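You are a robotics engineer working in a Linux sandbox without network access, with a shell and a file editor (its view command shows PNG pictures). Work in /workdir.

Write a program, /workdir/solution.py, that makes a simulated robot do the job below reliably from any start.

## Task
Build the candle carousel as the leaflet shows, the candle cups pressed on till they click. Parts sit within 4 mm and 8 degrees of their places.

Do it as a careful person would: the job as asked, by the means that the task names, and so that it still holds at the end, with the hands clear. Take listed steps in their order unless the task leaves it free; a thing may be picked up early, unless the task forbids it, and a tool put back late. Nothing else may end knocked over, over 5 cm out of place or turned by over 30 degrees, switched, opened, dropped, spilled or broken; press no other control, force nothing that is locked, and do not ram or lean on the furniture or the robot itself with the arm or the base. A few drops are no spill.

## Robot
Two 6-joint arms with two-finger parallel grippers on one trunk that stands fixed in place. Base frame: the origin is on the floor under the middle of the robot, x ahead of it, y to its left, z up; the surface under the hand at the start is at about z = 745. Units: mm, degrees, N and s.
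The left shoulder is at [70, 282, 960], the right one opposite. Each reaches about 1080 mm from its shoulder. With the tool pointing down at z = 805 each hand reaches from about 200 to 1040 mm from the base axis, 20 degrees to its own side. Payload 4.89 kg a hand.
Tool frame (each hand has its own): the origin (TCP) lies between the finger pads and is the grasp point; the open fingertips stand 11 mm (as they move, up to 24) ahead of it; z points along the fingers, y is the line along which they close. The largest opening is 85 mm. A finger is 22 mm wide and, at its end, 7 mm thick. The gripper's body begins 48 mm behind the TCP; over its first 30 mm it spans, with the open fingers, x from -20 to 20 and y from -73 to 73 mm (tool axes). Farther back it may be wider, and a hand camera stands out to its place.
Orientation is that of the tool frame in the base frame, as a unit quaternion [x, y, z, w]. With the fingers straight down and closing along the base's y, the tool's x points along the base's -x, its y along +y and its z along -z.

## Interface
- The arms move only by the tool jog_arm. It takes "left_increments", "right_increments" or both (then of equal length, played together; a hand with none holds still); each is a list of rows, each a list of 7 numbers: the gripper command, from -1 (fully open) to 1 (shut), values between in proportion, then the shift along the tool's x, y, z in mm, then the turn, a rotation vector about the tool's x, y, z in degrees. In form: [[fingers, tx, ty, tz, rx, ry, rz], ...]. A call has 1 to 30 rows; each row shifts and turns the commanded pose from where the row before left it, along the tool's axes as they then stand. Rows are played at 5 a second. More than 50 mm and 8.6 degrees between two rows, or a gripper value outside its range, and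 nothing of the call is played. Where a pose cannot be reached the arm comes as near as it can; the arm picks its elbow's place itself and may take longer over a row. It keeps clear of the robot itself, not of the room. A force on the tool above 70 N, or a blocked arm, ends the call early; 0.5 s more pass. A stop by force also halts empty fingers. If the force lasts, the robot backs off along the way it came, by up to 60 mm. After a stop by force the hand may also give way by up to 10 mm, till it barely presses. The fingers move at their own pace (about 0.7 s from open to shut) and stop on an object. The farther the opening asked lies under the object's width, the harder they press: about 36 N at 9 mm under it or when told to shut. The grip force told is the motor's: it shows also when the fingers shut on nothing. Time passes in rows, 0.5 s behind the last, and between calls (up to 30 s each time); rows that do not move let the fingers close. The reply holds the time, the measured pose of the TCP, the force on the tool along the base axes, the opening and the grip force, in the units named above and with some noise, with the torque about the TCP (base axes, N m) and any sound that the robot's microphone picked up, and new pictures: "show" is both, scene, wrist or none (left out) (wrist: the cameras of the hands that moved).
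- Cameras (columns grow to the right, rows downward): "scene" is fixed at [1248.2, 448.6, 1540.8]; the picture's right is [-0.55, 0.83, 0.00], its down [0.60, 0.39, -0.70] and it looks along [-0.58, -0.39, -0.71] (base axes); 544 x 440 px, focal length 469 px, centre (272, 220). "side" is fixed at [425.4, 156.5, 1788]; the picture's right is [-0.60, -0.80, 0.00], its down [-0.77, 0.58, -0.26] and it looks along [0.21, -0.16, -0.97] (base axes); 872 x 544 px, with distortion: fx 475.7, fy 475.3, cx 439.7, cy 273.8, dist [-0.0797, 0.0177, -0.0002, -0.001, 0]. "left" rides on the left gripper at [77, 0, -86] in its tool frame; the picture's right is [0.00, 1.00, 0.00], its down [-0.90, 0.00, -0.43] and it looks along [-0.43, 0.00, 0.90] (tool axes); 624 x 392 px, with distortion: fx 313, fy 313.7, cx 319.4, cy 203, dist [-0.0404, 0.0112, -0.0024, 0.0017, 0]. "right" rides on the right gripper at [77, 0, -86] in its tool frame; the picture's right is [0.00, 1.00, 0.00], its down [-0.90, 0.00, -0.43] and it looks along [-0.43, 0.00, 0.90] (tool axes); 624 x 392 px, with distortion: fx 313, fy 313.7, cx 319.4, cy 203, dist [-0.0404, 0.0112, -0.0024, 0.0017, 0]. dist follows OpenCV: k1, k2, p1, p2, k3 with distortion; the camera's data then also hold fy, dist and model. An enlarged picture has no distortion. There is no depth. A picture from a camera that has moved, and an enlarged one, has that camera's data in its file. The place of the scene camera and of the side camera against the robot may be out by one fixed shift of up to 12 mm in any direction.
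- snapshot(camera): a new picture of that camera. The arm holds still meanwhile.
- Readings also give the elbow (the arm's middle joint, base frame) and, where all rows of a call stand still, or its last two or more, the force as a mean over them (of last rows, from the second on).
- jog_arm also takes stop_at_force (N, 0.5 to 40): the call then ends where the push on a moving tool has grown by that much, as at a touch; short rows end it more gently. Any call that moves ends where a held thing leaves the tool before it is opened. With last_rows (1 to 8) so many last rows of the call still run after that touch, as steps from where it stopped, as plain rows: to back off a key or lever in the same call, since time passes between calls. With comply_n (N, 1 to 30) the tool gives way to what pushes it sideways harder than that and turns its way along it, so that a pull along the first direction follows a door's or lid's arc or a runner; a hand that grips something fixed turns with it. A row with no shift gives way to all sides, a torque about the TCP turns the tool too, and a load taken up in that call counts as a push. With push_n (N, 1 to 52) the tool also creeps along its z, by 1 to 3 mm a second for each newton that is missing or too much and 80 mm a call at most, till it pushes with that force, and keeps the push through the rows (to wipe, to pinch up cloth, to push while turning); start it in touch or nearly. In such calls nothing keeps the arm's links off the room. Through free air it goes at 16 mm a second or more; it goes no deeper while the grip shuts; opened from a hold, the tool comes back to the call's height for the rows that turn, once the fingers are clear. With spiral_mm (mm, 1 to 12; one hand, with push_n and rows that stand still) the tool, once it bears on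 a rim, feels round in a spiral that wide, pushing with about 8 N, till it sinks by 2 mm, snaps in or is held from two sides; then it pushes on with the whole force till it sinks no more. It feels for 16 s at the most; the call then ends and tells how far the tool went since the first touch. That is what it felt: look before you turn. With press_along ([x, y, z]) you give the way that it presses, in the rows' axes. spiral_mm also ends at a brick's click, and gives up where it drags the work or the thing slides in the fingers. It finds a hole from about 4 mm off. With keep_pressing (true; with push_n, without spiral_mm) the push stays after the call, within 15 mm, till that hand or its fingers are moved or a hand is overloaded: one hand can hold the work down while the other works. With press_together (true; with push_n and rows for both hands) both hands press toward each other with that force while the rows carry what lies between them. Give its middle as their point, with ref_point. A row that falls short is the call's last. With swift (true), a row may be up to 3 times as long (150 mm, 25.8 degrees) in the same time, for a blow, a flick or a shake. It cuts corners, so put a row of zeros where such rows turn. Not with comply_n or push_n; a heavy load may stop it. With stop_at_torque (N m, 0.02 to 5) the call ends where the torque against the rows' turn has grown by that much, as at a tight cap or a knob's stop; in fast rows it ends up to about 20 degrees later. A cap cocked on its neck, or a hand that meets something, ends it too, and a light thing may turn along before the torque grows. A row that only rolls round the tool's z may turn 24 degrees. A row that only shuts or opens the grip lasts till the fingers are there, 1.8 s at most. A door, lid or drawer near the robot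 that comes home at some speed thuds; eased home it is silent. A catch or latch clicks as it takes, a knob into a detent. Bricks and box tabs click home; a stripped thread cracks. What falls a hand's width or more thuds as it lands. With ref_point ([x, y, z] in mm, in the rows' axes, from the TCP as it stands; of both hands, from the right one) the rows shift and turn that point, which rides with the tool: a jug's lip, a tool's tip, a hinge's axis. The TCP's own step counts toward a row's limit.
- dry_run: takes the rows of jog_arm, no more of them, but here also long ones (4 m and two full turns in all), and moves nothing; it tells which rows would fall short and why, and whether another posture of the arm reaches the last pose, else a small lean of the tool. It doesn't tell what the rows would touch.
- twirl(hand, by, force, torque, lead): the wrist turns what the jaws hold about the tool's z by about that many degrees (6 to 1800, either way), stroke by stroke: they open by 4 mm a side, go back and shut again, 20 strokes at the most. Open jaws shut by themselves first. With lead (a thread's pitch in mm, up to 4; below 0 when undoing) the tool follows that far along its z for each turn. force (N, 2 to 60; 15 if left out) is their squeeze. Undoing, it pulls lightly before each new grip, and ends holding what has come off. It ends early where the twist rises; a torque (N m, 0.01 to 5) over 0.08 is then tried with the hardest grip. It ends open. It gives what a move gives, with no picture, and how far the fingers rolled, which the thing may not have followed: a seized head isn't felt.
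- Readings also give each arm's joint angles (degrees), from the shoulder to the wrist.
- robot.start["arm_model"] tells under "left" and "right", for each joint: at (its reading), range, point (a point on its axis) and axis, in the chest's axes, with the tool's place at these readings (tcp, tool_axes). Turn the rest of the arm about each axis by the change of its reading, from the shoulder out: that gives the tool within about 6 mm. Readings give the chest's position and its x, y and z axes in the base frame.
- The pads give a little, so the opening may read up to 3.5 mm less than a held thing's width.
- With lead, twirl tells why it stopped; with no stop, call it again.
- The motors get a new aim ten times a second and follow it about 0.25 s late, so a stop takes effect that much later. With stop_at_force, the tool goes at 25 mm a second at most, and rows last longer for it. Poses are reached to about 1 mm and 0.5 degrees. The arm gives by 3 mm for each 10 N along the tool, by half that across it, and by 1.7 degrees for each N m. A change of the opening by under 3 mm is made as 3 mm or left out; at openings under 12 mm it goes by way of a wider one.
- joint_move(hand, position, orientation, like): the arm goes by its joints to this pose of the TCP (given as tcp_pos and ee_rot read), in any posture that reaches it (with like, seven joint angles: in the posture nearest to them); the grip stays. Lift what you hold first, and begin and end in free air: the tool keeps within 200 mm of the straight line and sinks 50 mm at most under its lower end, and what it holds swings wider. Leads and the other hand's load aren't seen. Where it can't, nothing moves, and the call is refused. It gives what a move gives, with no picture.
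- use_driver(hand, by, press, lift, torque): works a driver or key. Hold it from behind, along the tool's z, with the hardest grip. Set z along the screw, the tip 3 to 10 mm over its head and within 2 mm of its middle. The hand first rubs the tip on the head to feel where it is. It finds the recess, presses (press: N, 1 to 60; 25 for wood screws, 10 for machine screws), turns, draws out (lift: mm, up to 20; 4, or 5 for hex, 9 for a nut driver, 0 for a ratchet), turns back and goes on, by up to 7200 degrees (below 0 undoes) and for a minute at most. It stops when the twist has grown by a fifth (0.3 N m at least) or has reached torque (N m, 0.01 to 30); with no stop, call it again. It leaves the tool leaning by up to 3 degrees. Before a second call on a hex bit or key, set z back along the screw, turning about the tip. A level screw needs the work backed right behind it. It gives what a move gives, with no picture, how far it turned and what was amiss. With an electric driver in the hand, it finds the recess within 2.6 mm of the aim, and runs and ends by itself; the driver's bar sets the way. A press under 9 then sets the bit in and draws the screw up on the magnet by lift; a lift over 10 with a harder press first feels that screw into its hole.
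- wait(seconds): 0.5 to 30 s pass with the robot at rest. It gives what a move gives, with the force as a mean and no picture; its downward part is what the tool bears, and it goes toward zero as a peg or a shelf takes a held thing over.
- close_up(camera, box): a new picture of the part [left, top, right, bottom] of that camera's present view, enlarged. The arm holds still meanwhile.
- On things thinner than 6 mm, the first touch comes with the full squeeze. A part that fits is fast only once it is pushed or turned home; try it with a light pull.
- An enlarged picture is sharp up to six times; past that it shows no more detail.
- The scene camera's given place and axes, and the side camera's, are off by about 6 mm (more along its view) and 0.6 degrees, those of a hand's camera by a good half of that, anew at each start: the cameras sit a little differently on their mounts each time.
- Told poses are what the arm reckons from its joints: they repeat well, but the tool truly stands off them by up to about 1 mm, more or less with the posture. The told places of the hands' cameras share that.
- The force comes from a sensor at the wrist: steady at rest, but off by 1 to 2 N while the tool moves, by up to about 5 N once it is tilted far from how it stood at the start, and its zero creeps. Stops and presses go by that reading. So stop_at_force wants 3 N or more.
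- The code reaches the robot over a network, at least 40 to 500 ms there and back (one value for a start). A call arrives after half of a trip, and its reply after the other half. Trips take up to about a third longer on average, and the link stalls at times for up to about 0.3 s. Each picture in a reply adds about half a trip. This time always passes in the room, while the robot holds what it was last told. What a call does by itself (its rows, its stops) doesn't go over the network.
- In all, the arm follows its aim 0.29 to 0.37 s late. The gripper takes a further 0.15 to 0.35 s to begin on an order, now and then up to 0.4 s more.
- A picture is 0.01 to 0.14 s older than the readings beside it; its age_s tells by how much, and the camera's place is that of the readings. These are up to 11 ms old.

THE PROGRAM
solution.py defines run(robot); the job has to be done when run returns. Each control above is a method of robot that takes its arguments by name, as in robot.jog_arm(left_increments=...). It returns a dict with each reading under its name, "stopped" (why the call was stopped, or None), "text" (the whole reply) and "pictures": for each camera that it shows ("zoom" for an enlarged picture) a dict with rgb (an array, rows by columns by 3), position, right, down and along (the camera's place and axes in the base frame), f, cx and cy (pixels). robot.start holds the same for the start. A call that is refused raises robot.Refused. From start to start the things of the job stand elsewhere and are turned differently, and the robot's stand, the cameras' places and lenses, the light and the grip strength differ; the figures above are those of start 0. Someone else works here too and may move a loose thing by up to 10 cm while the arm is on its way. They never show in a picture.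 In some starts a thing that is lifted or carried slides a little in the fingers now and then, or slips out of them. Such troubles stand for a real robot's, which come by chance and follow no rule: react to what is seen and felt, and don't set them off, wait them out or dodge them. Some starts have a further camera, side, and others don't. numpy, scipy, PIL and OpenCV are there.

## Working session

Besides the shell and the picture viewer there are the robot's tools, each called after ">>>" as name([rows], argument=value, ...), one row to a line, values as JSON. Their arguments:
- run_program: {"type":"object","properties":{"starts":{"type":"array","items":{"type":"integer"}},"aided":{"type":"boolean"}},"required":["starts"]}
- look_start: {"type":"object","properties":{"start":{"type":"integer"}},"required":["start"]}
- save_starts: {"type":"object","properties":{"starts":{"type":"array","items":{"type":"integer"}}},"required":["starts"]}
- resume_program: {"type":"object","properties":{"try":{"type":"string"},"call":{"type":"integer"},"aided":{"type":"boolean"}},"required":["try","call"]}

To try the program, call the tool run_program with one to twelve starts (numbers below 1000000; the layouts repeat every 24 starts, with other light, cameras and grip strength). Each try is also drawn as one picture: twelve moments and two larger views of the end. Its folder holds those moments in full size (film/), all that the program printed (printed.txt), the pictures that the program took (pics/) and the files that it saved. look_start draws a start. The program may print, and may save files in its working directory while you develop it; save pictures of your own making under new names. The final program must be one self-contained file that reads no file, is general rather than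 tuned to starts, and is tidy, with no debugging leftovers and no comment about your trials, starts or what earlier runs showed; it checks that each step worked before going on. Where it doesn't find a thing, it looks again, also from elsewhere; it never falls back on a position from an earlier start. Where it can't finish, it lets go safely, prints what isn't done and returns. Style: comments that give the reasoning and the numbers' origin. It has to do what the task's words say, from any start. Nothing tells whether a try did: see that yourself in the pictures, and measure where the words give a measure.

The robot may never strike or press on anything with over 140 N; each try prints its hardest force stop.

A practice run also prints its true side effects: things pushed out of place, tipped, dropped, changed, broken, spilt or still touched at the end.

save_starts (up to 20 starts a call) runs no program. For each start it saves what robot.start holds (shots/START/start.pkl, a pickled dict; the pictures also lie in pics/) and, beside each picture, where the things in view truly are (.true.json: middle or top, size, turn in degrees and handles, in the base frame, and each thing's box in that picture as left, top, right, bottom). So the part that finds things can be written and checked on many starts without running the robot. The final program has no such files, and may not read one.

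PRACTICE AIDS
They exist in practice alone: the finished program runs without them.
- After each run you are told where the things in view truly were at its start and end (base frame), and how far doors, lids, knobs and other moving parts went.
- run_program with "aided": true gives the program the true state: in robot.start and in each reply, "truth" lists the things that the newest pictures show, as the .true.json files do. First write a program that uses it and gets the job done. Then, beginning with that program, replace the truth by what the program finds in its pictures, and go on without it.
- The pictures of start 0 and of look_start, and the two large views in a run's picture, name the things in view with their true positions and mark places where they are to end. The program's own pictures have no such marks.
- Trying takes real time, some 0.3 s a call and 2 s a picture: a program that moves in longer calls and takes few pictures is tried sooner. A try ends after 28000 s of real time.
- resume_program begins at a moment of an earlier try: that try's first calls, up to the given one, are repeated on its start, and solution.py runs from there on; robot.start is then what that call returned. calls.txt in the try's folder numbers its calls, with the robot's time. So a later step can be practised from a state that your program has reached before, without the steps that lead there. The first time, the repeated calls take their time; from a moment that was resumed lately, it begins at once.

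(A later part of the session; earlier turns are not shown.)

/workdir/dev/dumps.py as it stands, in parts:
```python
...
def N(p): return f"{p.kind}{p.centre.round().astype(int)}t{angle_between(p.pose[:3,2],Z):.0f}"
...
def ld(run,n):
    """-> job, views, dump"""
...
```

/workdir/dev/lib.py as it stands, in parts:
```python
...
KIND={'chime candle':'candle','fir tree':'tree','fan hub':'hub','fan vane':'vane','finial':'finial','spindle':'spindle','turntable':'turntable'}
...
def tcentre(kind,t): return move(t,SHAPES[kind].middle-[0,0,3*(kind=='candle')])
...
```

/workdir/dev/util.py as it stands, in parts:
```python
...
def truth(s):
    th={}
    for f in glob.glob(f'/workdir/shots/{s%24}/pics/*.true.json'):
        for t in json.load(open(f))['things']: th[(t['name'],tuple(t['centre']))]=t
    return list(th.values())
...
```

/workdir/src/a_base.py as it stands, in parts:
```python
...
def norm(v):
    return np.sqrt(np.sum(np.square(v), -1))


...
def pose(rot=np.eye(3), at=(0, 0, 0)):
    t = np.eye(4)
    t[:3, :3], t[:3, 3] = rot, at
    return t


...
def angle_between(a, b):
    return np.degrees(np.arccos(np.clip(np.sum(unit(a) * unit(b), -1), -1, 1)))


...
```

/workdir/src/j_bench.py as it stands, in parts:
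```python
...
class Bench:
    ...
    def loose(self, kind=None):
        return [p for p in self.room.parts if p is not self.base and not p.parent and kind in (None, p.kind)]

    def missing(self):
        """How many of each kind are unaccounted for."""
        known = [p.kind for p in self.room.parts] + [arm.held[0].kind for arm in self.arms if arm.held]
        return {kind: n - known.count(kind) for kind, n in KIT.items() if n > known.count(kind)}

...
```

>>> run_program(starts=[13,14,15,16,17,18,20,21,23])

```text
start 13: the program ran to its end; ended at 248 s after 131 calls; force stops 0; side effects: none; picture: runs/019_start13/film.png
truly, at the start (base frame, mm): chime candle middle [631.0, -74.0, 773.0], turned -57.0 degrees; chime candle middle [651.0, 84.0, 782.0], turned 50.0 degrees; chime candle middle [791.0, 218.0, 782.0], turned -70.0 degrees; spindle middle [766.0, -194.0, 824.0], turned -90.0 degrees; turntable middle [701.0, 312.0, 766.0], turned -63.0 degrees; fir tree middle [708.0, 63.0, 778.0], turned 144.0 degrees; fir tree middle [785.0, -356.0, 778.0], turned -175.0 degrees; fir tree middle [847.0, -318.0, 778.0], turned -47.0 degrees; fan hub middle [656.0, -355.0, 770.0], turned -143.0 degrees; fan vane middle [851.0, 211.0, 760.0], turned 0.0 degrees; fan vane middle [886.0, 122.0, 760.0], turned 47.0 degrees; fan vane middle [880.0, 323.0, 760.0], turned 121.0 degrees; fan vane middle [849.0, -246.0, 760.0], turned 164.0 degrees; fan vane middle [895.0, -437.0, 760.0], turned 173.0 degrees; fan vane middle [941.0, -282.0, 760.0], turned -86.0 degrees; finial middle [800.0, -298.0, 770.0], turned -66.0 degrees
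truly, at the end (base frame, mm): chime candle middle [631.0, -74.0, 773.0], turned -57.0 degrees; chime candle middle [651.0, 84.0, 782.0], turned 49.0 degrees; chime candle middle [791.0, 218.0, 782.0], turned -70.0 degrees; spindle middle [766.0, -194.0, 824.0], turned -90.0 degrees; turntable middle [701.0, 312.0, 766.0], turned -64.0 degrees; fir tree middle [708.0, 63.0, 778.0], turned 144.0 degrees; fir tree middle [785.0, -356.0, 778.0], turned -175.0 degrees; fir tree middle [847.0, -318.0, 778.0], turned -47.0 degrees; fan hub middle [656.0, -355.0, 770.0], turned -143.0 degrees; fan vane middle [851.0, 211.0, 760.0], turned 0.0 degrees; fan vane middle [886.0, 122.0, 760.0], turned 47.0 degrees; fan vane middle [880.0, 323.0, 760.0], turned 121.0 degrees; fan vane middle [849.0, -246.0, 760.0], turned 164.0 degrees; fan vane middle [895.0, -437.0, 760.0], turned 173.0 degrees; fan vane middle [941.0, -282.0, 760.0], turned -86.0 degrees; finial middle [800.0, -298.0, 770.0], turned -66.0 degrees
The carousel is built.

start 14: the program ran to its end; ended at 302 s after 186 calls; force stops 0; side effects: none; picture: runs/019_start14/film.png
truly, at the start (base frame, mm): chime candle middle [647.0, 27.0, 782.0], turned -112.0 degrees; chime candle middle [671.0, -88.0, 782.0], turned 45.0 degrees; chime candle middle [667.0, -44.0, 782.0], turned 61.0 degrees; spindle middle [766.0, -144.0, 824.0], turned -90.0 degrees; turntable middle [648.0, 304.0, 766.0], turned -75.0 degrees; fir tree middle [971.0, -63.0, 756.0], turned -87.0 degrees; fir tree middle [939.0, -349.0, 778.0], turned -123.0 degrees; fir tree middle [708.0, -279.0, 778.0], turned -36.0 degrees; fan hub middle [670.0, -419.0, 770.0], turned -79.0 degrees; fan vane middle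 [812.0, 144.0, 762.0], turned 50.0 degrees; fan vane middle [864.0, 210.0, 771.0], turned 0.0 degrees; fan vane middle [865.0, 295.0, 760.0], turned 117.0 degrees; fan vane middle [827.0, -238.0, 766.0], turned -26.0 degrees; fan vane middle [658.0, -237.0, 760.0], turned 91.0 degrees; fan vane middle [799.0, -391.0, 760.0], turned 126.0 degrees; finial middle [975.0, -287.0, 754.0], turned -97.0 degrees
truly, at the end (base frame, mm): chime candle middle [647.0, 27.0, 782.0], turned -112.0 degrees; chime candle middle [671.0, -88.0, 782.0], turned 45.0 degrees; chime candle middle [667.0, -44.0, 782.0], turned 61.0 degrees; spindle middle [766.0, -144.0, 824.0], turned -90.0 degrees; turntable middle [648.0, 304.0, 766.0], turned -75.0 degrees; fir tree middle [971.0, -63.0, 756.0], turned -87.0 degrees; fir tree middle [939.0, -349.0, 778.0], turned -123.0 degrees; fir tree middle [708.0, -279.0, 778.0], turned -36.0 degrees; fan hub middle [670.0, -419.0, 770.0], turned -79.0 degrees; fan vane middle [812.0, 144.0, 762.0], turned 50.0 degrees; fan vane middle [864.0, 210.0, 771.0], turned 0.0 degrees; fan vane middle [865.0, 295.0, 760.0], turned 117.0 degrees; fan vane middle [827.0, -238.0, 766.0], turned -26.0 degrees; fan vane middle [658.0, -237.0, 760.0], turned 91.0 degrees; fan vane middle [799.0, -391.0, 760.0], turned 126.0 degrees; finial middle [975.0, -287.0, 754.0], turned -97.0 degrees
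The carousel is built.

start 15: the program ran to its end; ended at 276 s after 136 calls; force stops 0; side effects: none; picture: runs/019_start15/film.png
truly, at the start (base frame, mm): chime candle middle [686.0, 162.0, 782.0], turned -87.0 degrees; chime candle middle [683.0, 125.0, 782.0], turned -138.0 degrees; chime candle middle [915.0, 334.0, 782.0], turned 162.0 degrees; spindle middle [766.0, -144.0, 824.0], turned -90.0 degrees; turntable middle [686.0, 390.0, 766.0], turned 48.0 degrees; fir tree middle [660.0, -144.0, 778.0], turned -41.0 degrees; fir tree middle [938.0, -216.0, 778.0], turned 179.0 degrees; fir tree middle [999.0, -260.0, 755.0], turned -83.0 degrees; fan hub middle [743.0, -354.0, 770.0], turned -10.0 degrees; fan vane middle [756.0, 200.0, 765.0], turned 17.0 degrees; fan vane middle [825.0, 366.0, 760.0], turned -86.0 degrees; fan vane middle [864.0, 280.0, 771.0], turned 0.0 degrees; fan vane middle [857.0, -415.0, 759.0], turned -98.0 degrees; fan vane middle [636.0, -239.0, 758.0], turned -106.0 degrees; fan vane middle [861.0, -315.0, 762.0], turned 108.0 degrees; finial middle [792.0, -190.0, 770.0], turned -67.0 degrees
truly, at the end (base frame, mm): chime candle middle [686.0, 162.0, 782.0], turned -87.0 degrees; chime candle middle [683.0, 125.0, 782.0], turned -138.0 degrees; chime candle middle [915.0, 334.0, 782.0], turned 162.0 degrees; spindle middle [766.0, -144.0, 824.0], turned -90.0 degrees; turntable middle [686.0, 390.0, 766.0], turned 48.0 degrees; fir tree middle [660.0, -144.0, 778.0], turned -41.0 degrees; fir tree middle [938.0, -216.0, 778.0], turned 179.0 degrees; fir tree middle [999.0, -260.0, 755.0], turned -83.0 degrees; fan hub middle [743.0, -354.0, 770.0], turned -10.0 degrees; fan vane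 middle [756.0, 200.0, 765.0], turned 17.0 degrees; fan vane middle [825.0, 366.0, 760.0], turned -86.0 degrees; fan vane middle [864.0, 280.0, 771.0], turned 0.0 degrees; fan vane middle [857.0, -415.0, 759.0], turned -98.0 degrees; fan vane middle [636.0, -239.0, 758.0], turned -106.0 degrees; fan vane middle [861.0, -315.0, 762.0], turned 108.0 degrees; finial middle [792.0, -190.0, 770.0], turned -67.0 degrees
The carousel is built.

start 16: the program ran to its end; ended at 261 s after 138 calls; force stops 0; side effects: none; picture: runs/019_start16/film.png
truly, at the start (base frame, mm): chime candle middle [631.0, 163.0, 773.0], turned 26.0 degrees; chime candle middle [821.0, 371.0, 782.0], turned 23.0 degrees; chime candle middle [882.0, 125.0, 782.0], turned -13.0 degrees; spindle middle [766.0, -144.0, 824.0], turned -90.0 degrees; turntable middle [670.0, 333.0, 766.0], turned -105.0 degrees; fir tree middle [684.0, 17.0, 778.0], turned -126.0 degrees; fir tree middle [858.0, -396.0, 778.0], turned 138.0 degrees; fir tree middle [991.0, -318.0, 755.0], turned 78.0 degrees; fan hub middle [736.0, -379.0, 770.0], turned -62.0 degrees; fan vane middle [647.0, -37.0, 757.0], turned -173.0 degrees; fan vane middle [910.0, 208.0, 760.0], turned -89.0 degrees; fan vane middle [794.0, 161.0, 760.0], turned 94.0 degrees; fan vane middle [651.0, -272.0, 758.0], turned 149.0 degrees; fan vane middle [855.0, -209.0, 760.0], turned 0.0 degrees; fan vane middle [742.0, -245.0, 760.0], turned 71.0 degrees; finial middle [885.0, -354.0, 770.0], turned 162.0 degrees
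truly, at the end (base frame, mm): chime candle middle [631.0, 163.0, 773.0], turned 26.0 degrees; chime candle middle [821.0, 371.0, 782.0], turned 23.0 degrees; chime candle middle [882.0, 125.0, 782.0], turned -13.0 degrees; spindle middle [766.0, -144.0, 824.0], turned -90.0 degrees; turntable middle [670.0, 333.0, 766.0], turned -105.0 degrees; fir tree middle [684.0, 17.0, 778.0], turned -126.0 degrees; fir tree middle [858.0, -396.0, 778.0], turned 138.0 degrees; fir tree middle [991.0, -318.0, 755.0], turned 78.0 degrees; fan hub middle [736.0, -379.0, 770.0], turned -62.0 degrees; fan vane middle [647.0, -37.0, 757.0], turned -173.0 degrees; fan vane middle [910.0, 208.0, 760.0], turned -89.0 degrees; fan vane middle [794.0, 161.0, 760.0], turned 94.0 degrees; fan vane middle [651.0, -272.0, 758.0], turned 149.0 degrees; fan vane middle [855.0, -209.0, 760.0], turned 0.0 degrees; fan vane middle [742.0, -245.0, 760.0], turned 71.0 degrees; finial middle [885.0, -354.0, 770.0], turned 162.0 degrees
The carousel is built.

start 17: the program ran to its end; ended at 282 s after 132 calls; force stops 0; side effects: none; picture: runs/019_start17/film.png
truly, at the start (base frame, mm): chime candle middle [738.0, 258.0, 782.0], turned 28.0 degrees; chime candle middle [836.0, 342.0, 782.0], turned 92.0 degrees; chime candle middle [827.0, 243.0, 782.0], turned -168.0 degrees; spindle middle [766.0, -144.0, 824.0], turned -90.0 degrees; turntable middle [715.0, 330.0, 766.0], turned -90.0 degrees; fir tree middle [937.0, 52.0, 778.0], turned 118.0 degrees; fir tree middle [646.0, -249.0, 778.0], turned 52.0 degrees; fir tree middle [657.0, -420.0, 778.0], turned 2.0 degrees; fan hub middle [743.0, -421.0, 770.0], turned -30.0 degrees; fan vane middle [628.0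, 129.0, 756.0], turned 72.0 degrees; fan vane middle [905.0, 336.0, 760.0], turned 157.0 degrees; fan vane middle [694.0, 231.0, 760.0], turned -74.0 degrees; fan vane middle [884.0, -277.0, 760.0], turned -64.0 degrees; fan vane middle [795.0, -256.0, 760.0], turned 8.0 degrees; fan vane middle [890.0, -385.0, 760.0], turned 31.0 degrees; finial middle [761.0, -324.0, 770.0], turned -133.0 degrees
truly, at the end (base frame, mm): chime candle middle [738.0, 258.0, 782.0], turned 28.0 degrees; chime candle middle [836.0, 342.0, 782.0], turned 92.0 degrees; chime candle middle [827.0, 243.0, 782.0], turned -168.0 degrees; spindle middle [766.0, -144.0, 824.0], turned -90.0 degrees; turntable middle [715.0, 330.0, 766.0], turned -90.0 degrees; fir tree middle [937.0, 52.0, 778.0], turned 118.0 degrees; fir tree middle [646.0, -249.0, 778.0], turned 52.0 degrees; fir tree middle [657.0, -420.0, 778.0], turned 2.0 degrees; fan hub middle [743.0, -421.0, 770.0], turned -30.0 degrees; fan vane middle [628.0, 129.0, 756.0], turned 72.0 degrees; fan vane middle [905.0, 336.0, 760.0], turned 157.0 degrees; fan vane middle [694.0, 231.0, 760.0], turned -75.0 degrees; fan vane middle [884.0, -277.0, 760.0], turned -64.0 degrees; fan vane middle [795.0, -256.0, 760.0], turned 8.0 degrees; fan vane middle [890.0, -385.0, 760.0], turned 31.0 degrees; finial middle [761.0, -324.0, 770.0], turned -133.0 degrees
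The carousel is built.

start 18: the program ran to its end; ended at 289 s after 150 calls; force stops 0; side effects: none; picture: runs/019_start18/film.png
truly, at the start (base frame, mm): chime candle middle [936.0, 180.0, 782.0], turned -88.0 degrees; chime candle middle [783.0, 215.0, 782.0], turned 71.0 degrees; chime candle middle [633.0, 377.0, 773.0], turned 6.0 degrees; spindle middle [766.0, -144.0, 824.0], turned -90.0 degrees; turntable middle [683.0, 149.0, 766.0], turned -176.0 degrees; fir tree middle [631.0, 70.0, 769.0], turned 33.0 degrees; fir tree middle [697.0, -344.0, 778.0], turned 24.0 degrees; fir tree middle [904.0, -380.0, 778.0], turned 73.0 degrees; fan hub middle [754.0, -433.0, 770.0], turned 76.0 degrees; fan vane middle [873.0, 141.0, 760.0], turned 55.0 degrees; fan vane middle [865.0, 263.0, 765.0], turned 130.0 degrees; fan vane middle [957.0, 255.0, 756.0], turned -116.0 degrees; fan vane middle [848.0, -175.0, 762.0], turned 20.0 degrees; fan vane middle [633.0, -302.0, 753.0], turned -83.0 degrees; fan vane middle [970.0, -296.0, 756.0], turned -89.0 degrees; finial middle [735.0, -185.0, 770.0], turned 175.0 degrees
truly, at the end (base frame, mm): chime candle middle [936.0, 180.0, 782.0], turned -88.0 degrees; chime candle middle [783.0, 215.0, 782.0], turned 71.0 degrees; chime candle middle [633.0, 377.0, 773.0], turned 6.0 degrees; spindle middle [766.0, -144.0, 824.0], turned -90.0 degrees; turntable middle [683.0, 149.0, 766.0], turned -176.0 degrees; fir tree middle [631.0, 70.0, 769.0], turned 33.0 degrees; fir tree middle [697.0, -344.0, 778.0], turned 24.0 degrees; fir tree middle [904.0, -380.0, 778.0], turned 73.0 degrees; fan hub middle [754.0, -433.0, 770.0], turned 76.0 degrees; fan vane middle [873.0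, 141.0, 760.0], turned 55.0 degrees; fan vane middle [865.0, 263.0, 765.0], turned 130.0 degrees; fan vane middle [957.0, 255.0, 756.0], turned -116.0 degrees; fan vane middle [848.0, -175.0, 762.0], turned 20.0 degrees; fan vane middle [633.0, -302.0, 753.0], turned -83.0 degrees; fan vane middle [970.0, -296.0, 756.0], turned -89.0 degrees; finial middle [735.0, -185.0, 770.0], turned 175.0 degrees
The carousel is built.

start 20: the program ran to its end; ended at 246 s after 145 calls; force stops 0; side effects: none; picture: runs/019_start20/film.png
truly, at the start (base frame, mm): chime candle middle [968.0, -44.0, 758.0], turned -74.0 degrees; chime candle middle [837.0, 178.0, 782.0], turned -138.0 degrees; chime candle middle [864.0, 287.0, 782.0], turned 179.0 degrees; spindle middle [766.0, -144.0, 824.0], turned -90.0 degrees; turntable middle [654.0, 359.0, 766.0], turned 39.0 degrees; fir tree middle [660.0, -95.0, 778.0], turned -77.0 degrees; fir tree middle [835.0, -398.0, 778.0], turned -39.0 degrees; fir tree middle [759.0, -476.0, 755.0], turned -17.0 degrees; fan hub middle [715.0, -345.0, 770.0], turned -90.0 degrees; fan vane middle [864.0, 140.0, 771.0], turned 0.0 degrees; fan vane middle [835.0, 342.0, 760.0], turned -5.0 degrees; fan vane middle [757.0, 150.0, 765.0], turned -40.0 degrees; fan vane middle [858.0, -207.0, 760.0], turned 148.0 degrees; fan vane middle [688.0, -207.0, 760.0], turned 99.0 degrees; fan vane middle [890.0, -290.0, 760.0], turned -174.0 degrees; finial middle [878.0, -373.0, 770.0], turned 2.0 degrees
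truly, at the end (base frame, mm): chime candle middle [968.0, -44.0, 758.0], turned -74.0 degrees; chime candle middle [837.0, 178.0, 782.0], turned -138.0 degrees; chime candle middle [864.0, 287.0, 782.0], turned 179.0 degrees; spindle middle [766.0, -144.0, 824.0], turned -90.0 degrees; turntable middle [654.0, 359.0, 766.0], turned 39.0 degrees; fir tree middle [660.0, -95.0, 778.0], turned -77.0 degrees; fir tree middle [835.0, -398.0, 778.0], turned -39.0 degrees; fir tree middle [759.0, -476.0, 755.0], turned -17.0 degrees; fan hub middle [715.0, -345.0, 770.0], turned -90.0 degrees; fan vane middle [864.0, 140.0, 771.0], turned 0.0 degrees; fan vane middle [835.0, 342.0, 760.0], turned -5.0 degrees; fan vane middle [757.0, 150.0, 765.0], turned -40.0 degrees; fan vane middle [858.0, -207.0, 760.0], turned 148.0 degrees; fan vane middle [688.0, -207.0, 760.0], turned 99.0 degrees; fan vane middle [890.0, -290.0, 760.0], turned -174.0 degrees; finial middle [878.0, -373.0, 770.0], turned 2.0 degrees
The carousel is built.

start 21: the program ran to its end; ended at 250 s after 141 calls; force stops 0; side effects: none; picture: runs/019_start21/film.png
truly, at the start (base frame, mm): chime candle middle [662.0, -34.0, 782.0], turned -159.0 degrees; chime candle middle [974.0, 86.0, 752.0], turned 90.0 degrees; chime candle middle [656.0, 55.0, 782.0], turned 30.0 degrees; spindle middle [766.0, -144.0, 824.0], turned -90.0 degrees; turntable middle [702.0, 383.0, 766.0], turned 41.0 degrees; fir tree middle [881.0, -138.0, 778.0], turned -104.0 degrees; fir tree middle [644.0, -166.0, 778.0], turned -29.0 degrees; fir tree middle [751.0, -237.0, 778.0], turned -124.0 degrees; fan hub middle [726.0, -378.0, 770.0], turned -90.0 degrees; fan vane middle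 [774.0, 165.0, 765.0], turned -116.0 degrees; fan vane middle [881.0, 378.0, 760.0], turned 11.0 degrees; fan vane middle [746.0, 264.0, 764.0], turned -58.0 degrees; fan vane middle [750.0, -291.0, 760.0], turned -2.0 degrees; fan vane middle [882.0, -371.0, 760.0], turned 20.0 degrees; fan vane middle [819.0, -277.0, 762.0], turned -98.0 degrees; finial middle [912.0, -202.0, 770.0], turned 42.0 degrees
truly, at the end (base frame, mm): chime candle middle [662.0, -34.0, 782.0], turned -159.0 degrees; chime candle middle [974.0, 86.0, 752.0], turned 90.0 degrees; chime candle middle [656.0, 55.0, 782.0], turned 30.0 degrees; spindle middle [766.0, -144.0, 824.0], turned -90.0 degrees; turntable middle [702.0, 383.0, 766.0], turned 41.0 degrees; fir tree middle [881.0, -138.0, 778.0], turned -104.0 degrees; fir tree middle [644.0, -166.0, 778.0], turned -29.0 degrees; fir tree middle [751.0, -237.0, 778.0], turned -124.0 degrees; fan hub middle [726.0, -378.0, 770.0], turned -90.0 degrees; fan vane middle [774.0, 165.0, 765.0], turned -116.0 degrees; fan vane middle [881.0, 378.0, 760.0], turned 11.0 degrees; fan vane middle [746.0, 264.0, 764.0], turned -58.0 degrees; fan vane middle [750.0, -291.0, 760.0], turned -2.0 degrees; fan vane middle [882.0, -371.0, 760.0], turned 20.0 degrees; fan vane middle [819.0, -277.0, 762.0], turned -98.0 degrees; finial middle [912.0, -202.0, 770.0], turned 42.0 degrees
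The carousel is built.

start 23: the program ran to its end; ended at 267 s after 142 calls; force stops 0; side effects: none; picture: runs/019_start23/film.png
truly, at the start (base frame, mm): chime candle middle [934.0, -96.0, 782.0], turned 12.0 degrees; chime candle middle [768.0, 226.0, 782.0], turned 101.0 degrees; chime candle middle [973.0, 181.0, 752.0], turned 90.0 degrees; spindle middle [766.0, -194.0, 824.0], turned -90.0 degrees; turntable middle [702.0, 344.0, 766.0], turned 6.0 degrees; fir tree middle [689.0, -162.0, 778.0], turned 127.0 degrees; fir tree middle [929.0, -212.0, 778.0], turned -154.0 degrees; fir tree middle [869.0, -274.0, 778.0], turned -159.0 degrees; fan hub middle [661.0, -305.0, 770.0], turned -157.0 degrees; fan vane middle [956.0, 243.0, 753.0], turned -99.0 degrees; fan vane middle [822.0, 185.0, 760.0], turned 60.0 degrees; fan vane middle [824.0, 286.0, 760.0], turned 130.0 degrees; fan vane middle [864.0, -210.0, 771.0], turned 0.0 degrees; fan vane middle [839.0, -433.0, 760.0], turned -61.0 degrees; fan vane middle [832.0, -333.0, 762.0], turned 167.0 degrees; finial middle [916.0, -285.0, 770.0], turned 65.0 degrees
truly, at the end (base frame, mm): chime candle middle [934.0, -96.0, 782.0], turned 12.0 degrees; chime candle middle [768.0, 226.0, 782.0], turned 101.0 degrees; chime candle middle [973.0, 181.0, 752.0], turned 90.0 degrees; spindle middle [766.0, -194.0, 824.0], turned -90.0 degrees; turntable middle [702.0, 344.0, 766.0], turned 6.0 degrees; fir tree middle [689.0, -162.0, 778.0], turned 127.0 degrees; fir tree middle [929.0, -212.0, 778.0], turned -154.0 degrees; fir tree middle [869.0, -274.0, 778.0], turned -159.0 degrees; fan hub middle [661.0, -305.0, 770.0], turned -157.0 degrees; fan vane middle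 [956.0, 243.0, 753.0], turned -99.0 degrees; fan vane middle [822.0, 185.0, 760.0], turned 60.0 degrees; fan vane middle [824.0, 286.0, 760.0], turned 130.0 degrees; fan vane middle [864.0, -210.0, 771.0], turned 0.0 degrees; fan vane middle [839.0, -433.0, 760.0], turned -61.0 degrees; fan vane middle [832.0, -333.0, 762.0], turned 167.0 degrees; finial middle [916.0, -285.0, 770.0], turned 65.0 degrees
The carousel is built.
```

```bash
cd /workdir/dev && export OMP_NUM_THREADS=1 OPENBLAS_NUM_THREADS=1; cat > sets.py <<'E'
from dumps import *
SETS={}
for d in sorted(glob.glob('/workdir/runs/01[789]_*')):
    f=glob.glob(d+'/d*_final.pkl')
    if f: SETS[int(d.split('start')[-1])]=(os.path.basename(d),int(os.path.basename(f[0])[1:4]))
for s in (1,3,19,22): SETS[s]=('016_start%d'%s,2)
def layout(s): return ld(*SETS[s])[0]
def check(s,j):
    out=[]
    for o in truth(s):
        k=KIND[o['name']];c=[p for p in j.room.parts if p.kind==k];f=min(c,key=lambda f:norm(tcentre(k,f.pose)-o['centre']),default=None)
        d=norm(tcentre(k,f.pose)-o['centre']) if f is not None else 999
        if d>10: out.append(f"MISSING {k} {o['centre']} tilt {o['tilt']}");continue
        tilt=angle_between(f.pose[:3,2],Z)
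        if d>2.2 or abs(tilt-o['tilt'])>4: out.append(f"poor {N(f)} d {d:.1f} true tilt {o['tilt']}")
    return out
if __name__=='__main__':
    for s in sorted(SETS):
        j=layout(s);print(s,j.missing(),check(s,j),'cups',[N(p) for p in j.loose('cup') if angle_between(p.pose[:3,2],Z)>6])
E
python3 sets.py; tail -qn1 ../runs/01[89]*/log.txt | tr '\n' ' '
```

```text
0 {} [] cups ['cup[616 346 756]t95']
1 {} [] cups []
2 {} ['poor spindle[ 768 -195  824]t1 d 2.3 true tilt 1'] cups []
3 {} [] cups []
4 {} ['poor spindle[ 768 -244  824]t2 d 2.6 true tilt 1'] cups ['cup[966 184 756]t94']
5 {} [] cups ['cup[629 211 760]t27', 'cup[763 276 766]t8']
6 {} [] cups []
7 {} [] cups []
8 {} [] cups ['cup[631 370 760]t35']
9 {} ['poor vane[661  15 760]t26 d 2.2 true tilt 26', 'poor vane[ 869 -163  765]t163 d 2.0 true tilt 18', 'poor vane[ 685 -359  760]t28 d 2.4 true tilt 27'] cups []
10 {} [] cups []
11 {} ['poor finial[ 673 -173  771]t5 d 1.5 true tilt 0'] cups ['cup[ 615 -105  757]t94']
12 {} [] cups []
13 {} [] cups []
14 {} [] cups []
15 {} ['poor candle[688 161 786]t1 d 2.4 true tilt 0', 'poor candle[686 124 786]t1 d 2.8 true tilt 0', 'poor spindle[ 769 -145  824]t1 d 3.1 true tilt 1', 'poor tree[ 663 -145  779]t0 d 2.9 true tilt 0', 'poor tree[ 940 -217  778]t1 d 2.6 true tilt 0', 'poor tree[1002 -261  754]t103 d 2.8 true tilt 103', 'poor hub[ 745 -355  770]t0 d 2.7 true tilt 0', 'poor vane[827 365 761]t27 d 2.6 true tilt 27', 'poor vane[ 860 -415  759]t32 d 3.0 true tilt 32', 'poor vane[ 638 -240  758]t16 d 2.5 true tilt 16', 'poor vane[ 864 -315  762]t6 d 2.9 true tilt 6', 'poor finial[ 795 -191  770]t2 d 3.0 true tilt 0'] cups []
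16 {} [] cups []
17 {} [] cups []
18 {} ['poor vane[ 969 -297  754]t85 d 2.5 true tilt 90'] cups ['cup[629  11 759]t32', 'cup[629 278 760]t29']
19 {} [] cups []
20 {} [] cups []
21 {} [] cups ['cup[627 189 760]t26']
22 {} ['poor finial[ 793 -428  769]t6 d 1.1 true tilt 0'] cups ['cup[641 311 765]t8']
23 {} [] cups ['cup[630 215 760]t30']
  259   34  END real 376   266   35  END real 376   279   33  END real 387   242   35  END real 373   314   43  END real 456   280   37  END real 410   274   31  END real 308   254   34  END real 365   255   30  END real 286   246   35  END real 358   248   34  END real 341   302   41  END real 399   276   34  END real 388   261   34  END real 333   282   33  END real 382   289   40  END real 415   246   30  END real 307   250   36  END real 371   267   31  END real 359 
```

```bash
cd /workdir && ls && wc -l src/*.py dev/*.py && cat src/a_base.py src/b_shapes.py src/c_parts.py
```

```text
dev
meas.py
mont.py
pics
runs
shots
solution.py
src
start0
tab.py
tmp
    96 src/a_base.py
   157 src/b_shapes.py
   109 src/c_parts.py
   182 src/d_vision.py
   226 src/e_arm.py
   227 src/f_room.py
   104 src/g_layout.py
   231 src/h_find.py
   195 src/i_plan.py
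   316 src/j_bench.py
   284 src/k_job.py
     4 dev/build.py
    67 dev/bundle.py
    37 dev/dumps.py
    16 dev/e1.py
    40 dev/e2.py
    30 dev/e3.py
    38 dev/e4.py
     2 dev/ed.py
    47 dev/explib.py
    22 dev/fake.py
    27 dev/geo.py
    35 dev/geo2.py
    24 dev/geo3.py
    27 dev/geo4.py
    48 dev/kin.py
    64 dev/lib.py
     7 dev/m1.py
    19 dev/sets.py
     9 dev/survey.py
    10 dev/sv.py
     8 dev/t1.py
     4 dev/t10.py
     5 dev/t11.py
     5 dev/t12.py
    38 dev/t13.py
     7 dev/t14.py
     8 dev/t15.py
     7 dev/t16.py
    14 dev/t17.py
    40 dev/t18.py
     8 dev/t19.py
    18 dev/t2.py
    10 dev/t20.py
     8 dev/t21.py
     8 dev/t22.py
    15 dev/t3.py
    17 dev/t4.py
    47 dev/t5.py
    21 dev/t6.py
     7 dev/t7.py
    11 dev/t8.py
    16 dev/t9.py
     9 dev/t_mat.py
    15 dev/testkin.py
   111 dev/trace.py
    11 dev/util.py
    29 dev/x1.py
    48 dev/x2.py
    64 dev/x3.py
    80 dev/x4.py
    14 dev/x5.py
    54 dev/xlib.py
  3457 total
import functools
import itertools

import cv2
import numpy as np
from numpy.linalg import inv
from scipy.spatial import ConvexHull
from scipy.spatial.transform import Rotation

X, Y, Z = np.eye(3)


# ---------------------------------------------------------------------------------------------
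# Poses: 4 x 4 matrices, in mm. Angles are in degrees unless a comment says otherwise.
# ---------------------------------------------------------------------------------------------

def norm(v):
    return np.sqrt(np.sum(np.square(v), -1))


def unit(v):
    v = np.asarray(v, float)
    return v / np.maximum(norm(v), 1e-9)[..., None]


def pose(rot=np.eye(3), at=(0, 0, 0)):
    t = np.eye(4)
    t[:3, :3], t[:3, 3] = rot, at
    return t


def shift(v):
    return pose(at=v)


def turn(axis, angle):
    """The pose that turns about an axis through the origin."""
    return pose(cv2.Rodrigues(unit(axis) * np.radians(angle))[0])


def move(t, points):
    return np.asarray(points, float) @ t[:3, :3].T + t[:3, 3]


def move_each(poses, points):
    """The points as each of a stack of poses moves them."""
    return points @ poses[:, :3, :3].transpose(0, 2, 1) + poses[:, None, :3, 3]


def turn_about(point, axis, angle):
    return shift(point) @ turn(axis, angle) @ shift(-np.asarray(point, float))


def rotvec(rot):
    """Rotation vector, in radians."""
    return Rotation.from_matrix(rot[..., :3, :3]).as_rotvec()


def angle_between(a, b):
    return np.degrees(np.arccos(np.clip(np.sum(unit(a) * unit(b), -1), -1, 1)))


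def swing(a, b):
    """The smallest turn that takes direction a to direction b."""
    axis = np.cross(a, b)
    if norm(axis) < 1e-9:
        axis = np.cross(a, X if abs(unit(a)[0]) < 0.9 else Y)
    return turn(axis, angle_between(a, b))


def heading(v):
    return np.degrees(np.arctan2(v[..., 1], v[..., 0]))


def wrap(angle, period=360.0):
    return (angle + period / 2) % period - period / 2


def ring(radius, angle, z=0.0):
    a = np.radians(angle)
    return np.stack(np.broadcast_arrays(radius * np.cos(a), radius * np.sin(a), z), -1).astype(float)


def skew(v):
    return np.cross(np.eye(3), v)


def nudged(t, step, pivot):
    """Pose t, shifted by step[:3] and turned by step[3:] (radians) about a pivot."""
    rot = cv2.Rodrigues(np.asarray(step[3:], float))[0]
    return pose(rot @ t[:3, :3], rot @ (t[:3, 3] - pivot) + pivot + step[:3])


def offset(t, ref, point=(0, 0, 0)):
    """How far pose t stands off ref: the shift of one of its points, then the turn in radians."""
    return np.r_[move(t, point) - move(ref, point), rotvec(t[:3, :3] @ ref[:3, :3].T)]


# ---------------------------------------------------------------------------------------------
# Shapes: what is needed of a rigid thing to find it in a picture and to keep clear of it.
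# ---------------------------------------------------------------------------------------------

class Shape:
    """A union of convex solids.

    solids: for each, rows (outward normal, distance from the origin).
    edges:  rows (point, tangent, the normals of the two faces that meet there, 1 if it is a crease,
            the radius if they are strips of one curved face). With no crease it shows only on the outline.
    skin:   rows (point, normal) spread over the surface, with the name of its colour in paint.
    """

    def __init__(self, solids, edges, skin, paint):
        self.solids, self.edges, self.skin, self.paint = solids, edges, skin, paint
        self.planes = np.vstack(solids)
        self.starts = np.cumsum([0] + [len(s) for s in solids[:-1]])
        self.points = np.vstack([edges[edges[:, 12] > 0, :3], skin[:, :3]])
        self.corners = self.points[ConvexHull(self.points).vertices]
        self.low, self.high = self.points.min(0), self.points.max(0)
        self.middle = (self.low + self.high) / 2
        self.radius = norm(self.corners - self.middle).max()

    def __add__(self, other):
        return Shape(self.solids + other.solids, np.vstack([self.edges, other.edges]),
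                     np.vstack([self.skin, other.skin]), np.r_[self.paint, other.paint])

    def placed(self, t):
        rot = t[:3, :3].T
        solids = [np.c_[s[:, :3] @ rot, s[:, 3] + s[:, :3] @ rot @ t[:3, 3]] for s in self.solids]
        e = self.edges
        edges = np.c_[move(t, e[:, :3]), e[:, 3:6] @ rot, e[:, 6:9] @ rot, e[:, 9:12] @ rot, e[:, 12:]]
        return Shape(solids, edges, np.c_[move(t, self.skin[:, :3]), self.skin[:, 3:] @ rot], self.paint)

    def distance(self, points):
        """Signed distance from the surface; never too large, a little too small off the corners."""
        heights = self.planes[:, :3] @ points.T - self.planes[:, 3:]
        return np.maximum.reduceat(heights, self.starts).min(0)

    def nearest(self, groups, cap):
        """For each group of points, the distance of the nearest one, or cap if that is less."""
        group, index = np.nonzero(np.all((groups > self.low - cap) & (groups < self.high + cap), -1))
        least = np.full(len(groups), float(cap))
        if len(group):
            np.minimum.at(least, group, self.distance(groups[group, index]))
        return least

    def hides(self, points, eye, grow=-0.3):
        """Which points have this shape between them and the eye.

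        The first 2.5 mm of a ray don't count, so the rim of a bore shows although solids have no bores.
        """
        rays = eye - points
        heights = self.planes[:, :3] @ points.T - self.planes[:, 3:] - grow
        rates = self.planes[:, :3] @ unit(rays).T + 1e-12
        crossing = -heights / rates
        enter = np.maximum.reduceat(np.where(rates < 0, crossing, 2.5), self.starts)
        leave = np.minimum.reduceat(np.where(rates > 0, crossing, norm(rays)), self.starts)
        return (leave > enter).any(0)

    def showing(self, eye):
        """The edges on the outline and the creases between faces turned to the eye.

        Gives their points, their tangents and weights: a crease counts half, as the light may hide it.
        """
        rays = eye - self.edges[:, :3]
        first = np.einsum("ij,ij->i", rays, self.edges[:, 6:9])
        second = np.einsum("ij,ij->i", rays, self.edges[:, 9:12])
        outline = first * second < 0
        keep = outline | (first > 0) & (self.edges[:, 12] > 0)
        e, first, second, outline = self.edges[keep], first[keep], second[keep], outline[keep]
        # On a curved face the outline runs where the normal is square to the ray, between two strips.
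        between = np.where(outline, first / (first - second + 1e-12) - 0.5, 0) * e[:, 13]
        return e[:, :3] + between[:, None] * (e[:, 9:12] - e[:, 6:9]), e[:, 3:6], np.where(outline, 1.0, 0.5)


def along(a, b, step):
    """Points at most a step apart on the line from a to b."""
    n = int(np.ceil(norm(b - a) / step))
    return a + (np.arange(n)[:, None] + 0.5) / n * (b - a)


def edge_rows(points, tangent, first, second, crease, radius=0.0):
    return np.c_[np.hstack(np.broadcast_arrays(points, tangent, first, second)),
                 np.tile([crease, radius], (len(points), 1))]


def lathe(colour, profile, step=1.5):
    """A turned piece. Its profile (radius, height) runs from the bottom, up the outside and in at the top."""
    profile = np.array(profile, float)
    normals = unit(np.diff(profile, axis=0)[:, ::-1] * [1, -1])
    solids, edges, skin = [], [], []

    def circle(radius, spacing, least):
        n = max(least, int(2 * np.pi * radius / spacing))
        return np.arange(n) * 360 / n

    for a, b, n in zip(profile, profile[1:], normals):
        if b[1] > a[1]:
            sides = ring(n[0], np.arange(0, 360, 15), n[1])
            solids.append(np.vstack([np.c_[sides, np.full(24, n @ a)], [0, 0, -1, -a[1]], [0, 0, 1, b[1]]]))
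            az = np.arange(0, 360, 10)
            for r, z in along(a, b, step):
                edges.append(edge_rows(ring(r, az, z), ring(-n[1], az, n[0]),
                                       ring(n[0], az - 5, n[1]), ring(n[0], az + 5, n[1]), 0, r / n[0]))
        if b[1] >= a[1]:
            for r, z in along(a, b, 2 * step):
                az = circle(r, 2 * step, 8)
                skin.append(np.c_[ring(r, az, z), ring(n[0], az, n[1])])
    for (r, z), n1, n2 in zip(profile[1:], normals, normals[1:]):
        az = circle(r, step, 16)
        edges.append(edge_rows(ring(r, az, z), ring(1, az + 90), ring(n1[0], az, n1[1]), ring(n2[0], az, n2[1]),
                               angle_between(n1, n2) > 30))
    skin = np.vstack(skin)
    return Shape(solids, np.vstack(edges), skin, np.full(len(skin), colour))


def hull(colour, points, step=1.5):
    """The convex piece that has these corners."""
    points = np.array(points, float)
    h = ConvexHull(points)
    edges, skin = [], []
    for i, (face, others) in enumerate(zip(h.simplices, h.neighbors)):
        normal = h.equations[i, :3]
        for k, j in enumerate(others):
            bend = angle_between(normal, h.equations[j, :3])
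            a, b = points[np.delete(face, k)]
            if j > i and bend > 0.5:
                edges.append(edge_rows(along(a, b, step), unit(b - a), normal, h.equations[j, :3], bend > 30))
        a, b, c = points[face]
        n = int(np.ceil(norm(np.cross(b - a, c - a)) / (8 * step * step)))
        # Steps of these two irrational lengths spread any number of points evenly over a square.
        uv = (0.3 + np.arange(n)[:, None] * [0.7549, 0.5698]) % 1
        uv = np.where(uv.sum(1, keepdims=True) > 1, 1 - uv, uv)
        skin.append(np.c_[a + uv @ [b - a, c - a], np.tile(normal, (n, 1))])
    skin = np.vstack(skin)
    planes = np.unique(np.round(h.equations * [1, 1, 1, -1], 5) + 0.0, axis=0)
    return Shape([planes], np.vstack(edges), skin, np.full(len(skin), colour))


def corners(xs, ys, zs):
    return list(itertools.product(xs, ys, zs))


def box(colour, xs, ys, zs, step=1.5):
    return hull(colour, corners(xs, ys, zs), step)


def join(shapes):
    return sum(shapes[1:], shapes[0])


def around(shape, radius, count):
    """Copies of a shape, evenly spaced on a circle; the first stands on the x axis."""
    return join([shape.placed(turn(Z, 360 * k / count) @ shift(radius * X)) for k in range(count)])


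# ---------------------------------------------------------------------------------------------
# The kit, the workplace and the gripper. Sizes were measured in enlarged pictures. A part's
# origin is the middle of its underside, as it sits in the carousel, with z up.
# ---------------------------------------------------------------------------------------------

def peg(colour, radius, foot, top):
    return lathe(colour, [(0, foot), (radius, foot), (radius, top - 1), (radius - 1, top), (0, top)])


def tab(foot):
    """The flat peg that takes a vane: 7.5 x 4 mm, 12 high, tapered at the top."""
    return hull("wood", corners((-3.75, 3.75), (-2, 2), (foot, foot + 10))
                + corners((-2.9, 2.9), (-1.2, 1.2), [foot + 11.6]))


def make_vane():
    """A block with an upright slot, and a blade along x that is pitched by 28 degrees."""
    block = box("beige", (-7.55, 7.55), (-5.55, 5.55), (0, 15))
    mouths = []
    for z, normal, x, y in ((15, Z, 4.05, 2.1), (0, -Z, 4.8, 2.9)):  # The lower mouth has a lead-in.
        rim = np.array([(x, y, z), (-x, y, z), (-x, -y, z), (x, -y, z)])
        mouths += [edge_rows(along(a, b, 1.0), unit(b - a), normal, normal, 1)
                   for a, b in zip(rim, np.roll(rim, 1, 0))]
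    block = Shape(block.solids, np.vstack([block.edges, *mouths]), block.skin, block.paint)
    outline = [(7.55, 5.2), (53.9, 17), (56.8, 16.7), (59.3, 15.1), (63.2, 8.9), (65.2, 2.9)]
    blade = hull("beige", [p for x, y in outline for p in corners([x], (-y, y), (-0.85, 0.85))])
    return block + blade.placed(shift(8 * Z) @ turn(X, 28))


PIN_CIRCLE, PEG_CIRCLE, TAB_CIRCLE = 74.0, 33.0, 37.0
BASE_TOP, BUSH_TOP, COLLAR_TOP = 17.9, 39.8, 27.3
SOCKET = [(2.6, 1.4), (4, 0)]  # The chamfered mouth of the hole that goes over a 5 mm peg.

BASE = join([
    lathe("brown", [(0, 0), (93, 0), (93, 10.7), (88, 13.4), (88, BASE_TOP), (0, BASE_TOP)], 3),
    lathe("brass", [(0, BASE_TOP), (8.95, BASE_TOP), (8.95, 38.8), (7.95, BUSH_TOP), (4.1, BUSH_TOP),
                    (2.7, 38.4), (2.7, BASE_TOP)]),
    around(peg("brass", 2.92, BASE_TOP, 23.8), PIN_CIRCLE, 3)])

SHAPES = {
    "cup": lathe("brass", [(3, 1.4), (4.4, 0), (12.45, 0), (12.45, 4.9), (10.5, 7.05), (10.5, 21), (8.7, 21),
                           (7.25, 19.3), (7.25, 9), (0, 9)]),
    "spindle": lathe("steel", [(0, 0), (1.5, 0), (2.5, 1.5), (2.5, 137), (1, 140), (0, 140)])
    + lathe("brass", [(2.5, 24.2), (7.95, 24.2), (7.95, COLLAR_TOP), (2.5, COLLAR_TOP)]),
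    "turntable": lathe("white", [*SOCKET, (46, 0), (46.9, 1), (46.9, 5), (45.9, 6), (9, 6), (9, 23), (8, 24),
                                 (2.6, 24), (2.6, 2)], 2) + around(peg("wood", 2.4, 6, 14.9), PEG_CIRCLE, 3),
    "tree": lathe("wood", [*SOCKET, (8.5, 0), (8.5, 12), (0, 12)])
    + lathe("green", [(8.5, 12), (10.9, 12), (10.9, 20), (8, 24.3), (9.7, 24.9), (5.2, 34.1), (7.1, 34.9),
                      (0.55, 49), (0, 49)]),
    "candle": lathe("red", [(0, 0), (5.9, 0), (6.95, 1.1), (6.95, 45.9), (2.95, 54.9), (0.8, 56), (0, 56)])
    + lathe("white", [(0, 56), (0.8, 56), (0.8, 61.8), (0, 61.8)]),
    "hub": join([lathe("brown", [*SOCKET, (45, 0), (45.85, 0.9), (45.85, 5), (44.9, 6), (9.9, 6), (9.9, 23.5),
                                 (9.4, 24), (2.4, 24)], 2),
                 peg("brass", 2.4, 24, 32), around(tab(6), TAB_CIRCLE, 6)]),
    "vane": make_vane(),
    "finial": lathe("brass", [*SOCKET, (8.3, 0), (9, 0.7), (9, 11), (4.65, 14.1), (7.25, 19.2), (0.55, 32), (0, 32)]),
}

KIT = {"cup": 3, "spindle": 1, "turntable": 1, "tree": 3, "candle": 3, "hub": 1, "vane": 6, "finial": 1}
PEG_PERIOD = {"turntable": 120, "hub": 60}

RING = lathe("wood", [(7.3, 0), (14.2, 0), (14.2, 10), (8.3, 10), (7.3, 9), (7.3, 0)])
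STAND = box("wood", (-9, 9), (-8, 8), (0, 10)) + tab(10)
HOLDER = lathe("wood", [(0, 0), (9.5, 0), (9.5, 18), (4, 18), (4, 0)])

# The workplace, in the frame of the cutting mat: the origin is the middle of its top, x points away
# from the robot. The empty stands and rings are fixed to the mat; the table stands between two walls.
MAT_THICKNESS = 9.0
TABLE_HEIGHT = 745.0
BASE_ON_MAT = shift([20, 0, 0])
MAT = box("teal", (-150, 150), (-420, 420), (-MAT_THICKNESS, 0), 6)
FIXTURES = ([(RING, shift([-35, y, 0])) for y in (135, 185, 235)]
            + [(STAND, shift([45, side * y, 0])) for side in (-1, 1) for y in (150, 220, 290)]
            + [(HOLDER, shift([-25, -135, 0]))])
TABLE = box("white", (-195, 700), (-590, 570), (-50, -MAT_THICKNESS), 100)
WALLS = join([box("white", (-1500, 900), (-900, -582), (-800, 1200), 200),
              box("white", (-420, 900), (558, 900), (-800, 1200), 200),
              box("white", (-1500, -420), (650, 900), (-800, 1200), 200)])


def fingertip(opening):
    """How far the fingertips stand ahead of the TCP; they swing on links 57.2 mm long."""
    return -33 + np.sqrt(57.2 ** 2 - (opening / 2 - 5.5) ** 2)


PAD = box("black", (-11, 11), (0, 7.5), (-38, 0), 3)
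FINGER = join([PAD, hull("black", corners((-7.5, 7.5), [7.5], (-2, -38)) + corners((-7.5, 7.5), [14], (-6, -38)), 3)])
PALM = join([box("black", (-19.5, 19.5), (-42, 42), (-100, -48), 6),
             lathe("black", [(0, -200), (40, -200), (40, -95), (0, -95)], 8),
             box("black", (66, 98), (-16, 16), (-119, -82), 6),  # the camera
             box("black", (35, 70), (-10, 10), (-122, -95), 6),  # its stalk
             box("black", (-57, -28), (-22, 22), (-123, -84), 6)])


@functools.lru_cache(None)
def fingers(opening):
    """Both fingers with their links, in the tool's frame."""
    y, z = opening / 2, fingertip(opening)
    links = [(y, z - 38), (y + 17, z - 35), (y + 33, z - 44), (y + 33, z - 52),
             (65 + opening / 12, -68 - opening / 4), (58, -80 - opening / 6), (8, -60)]
    side = FINGER.placed(shift([0, y, z])) + hull("black", [(x, *p) for p in links for x in (-19.5, 19.5)], 4)
    return side + side.placed(turn(Z, 180))


@functools.lru_cache(None)
def gripper(opening):
    return fingers(opening) + PALM
```

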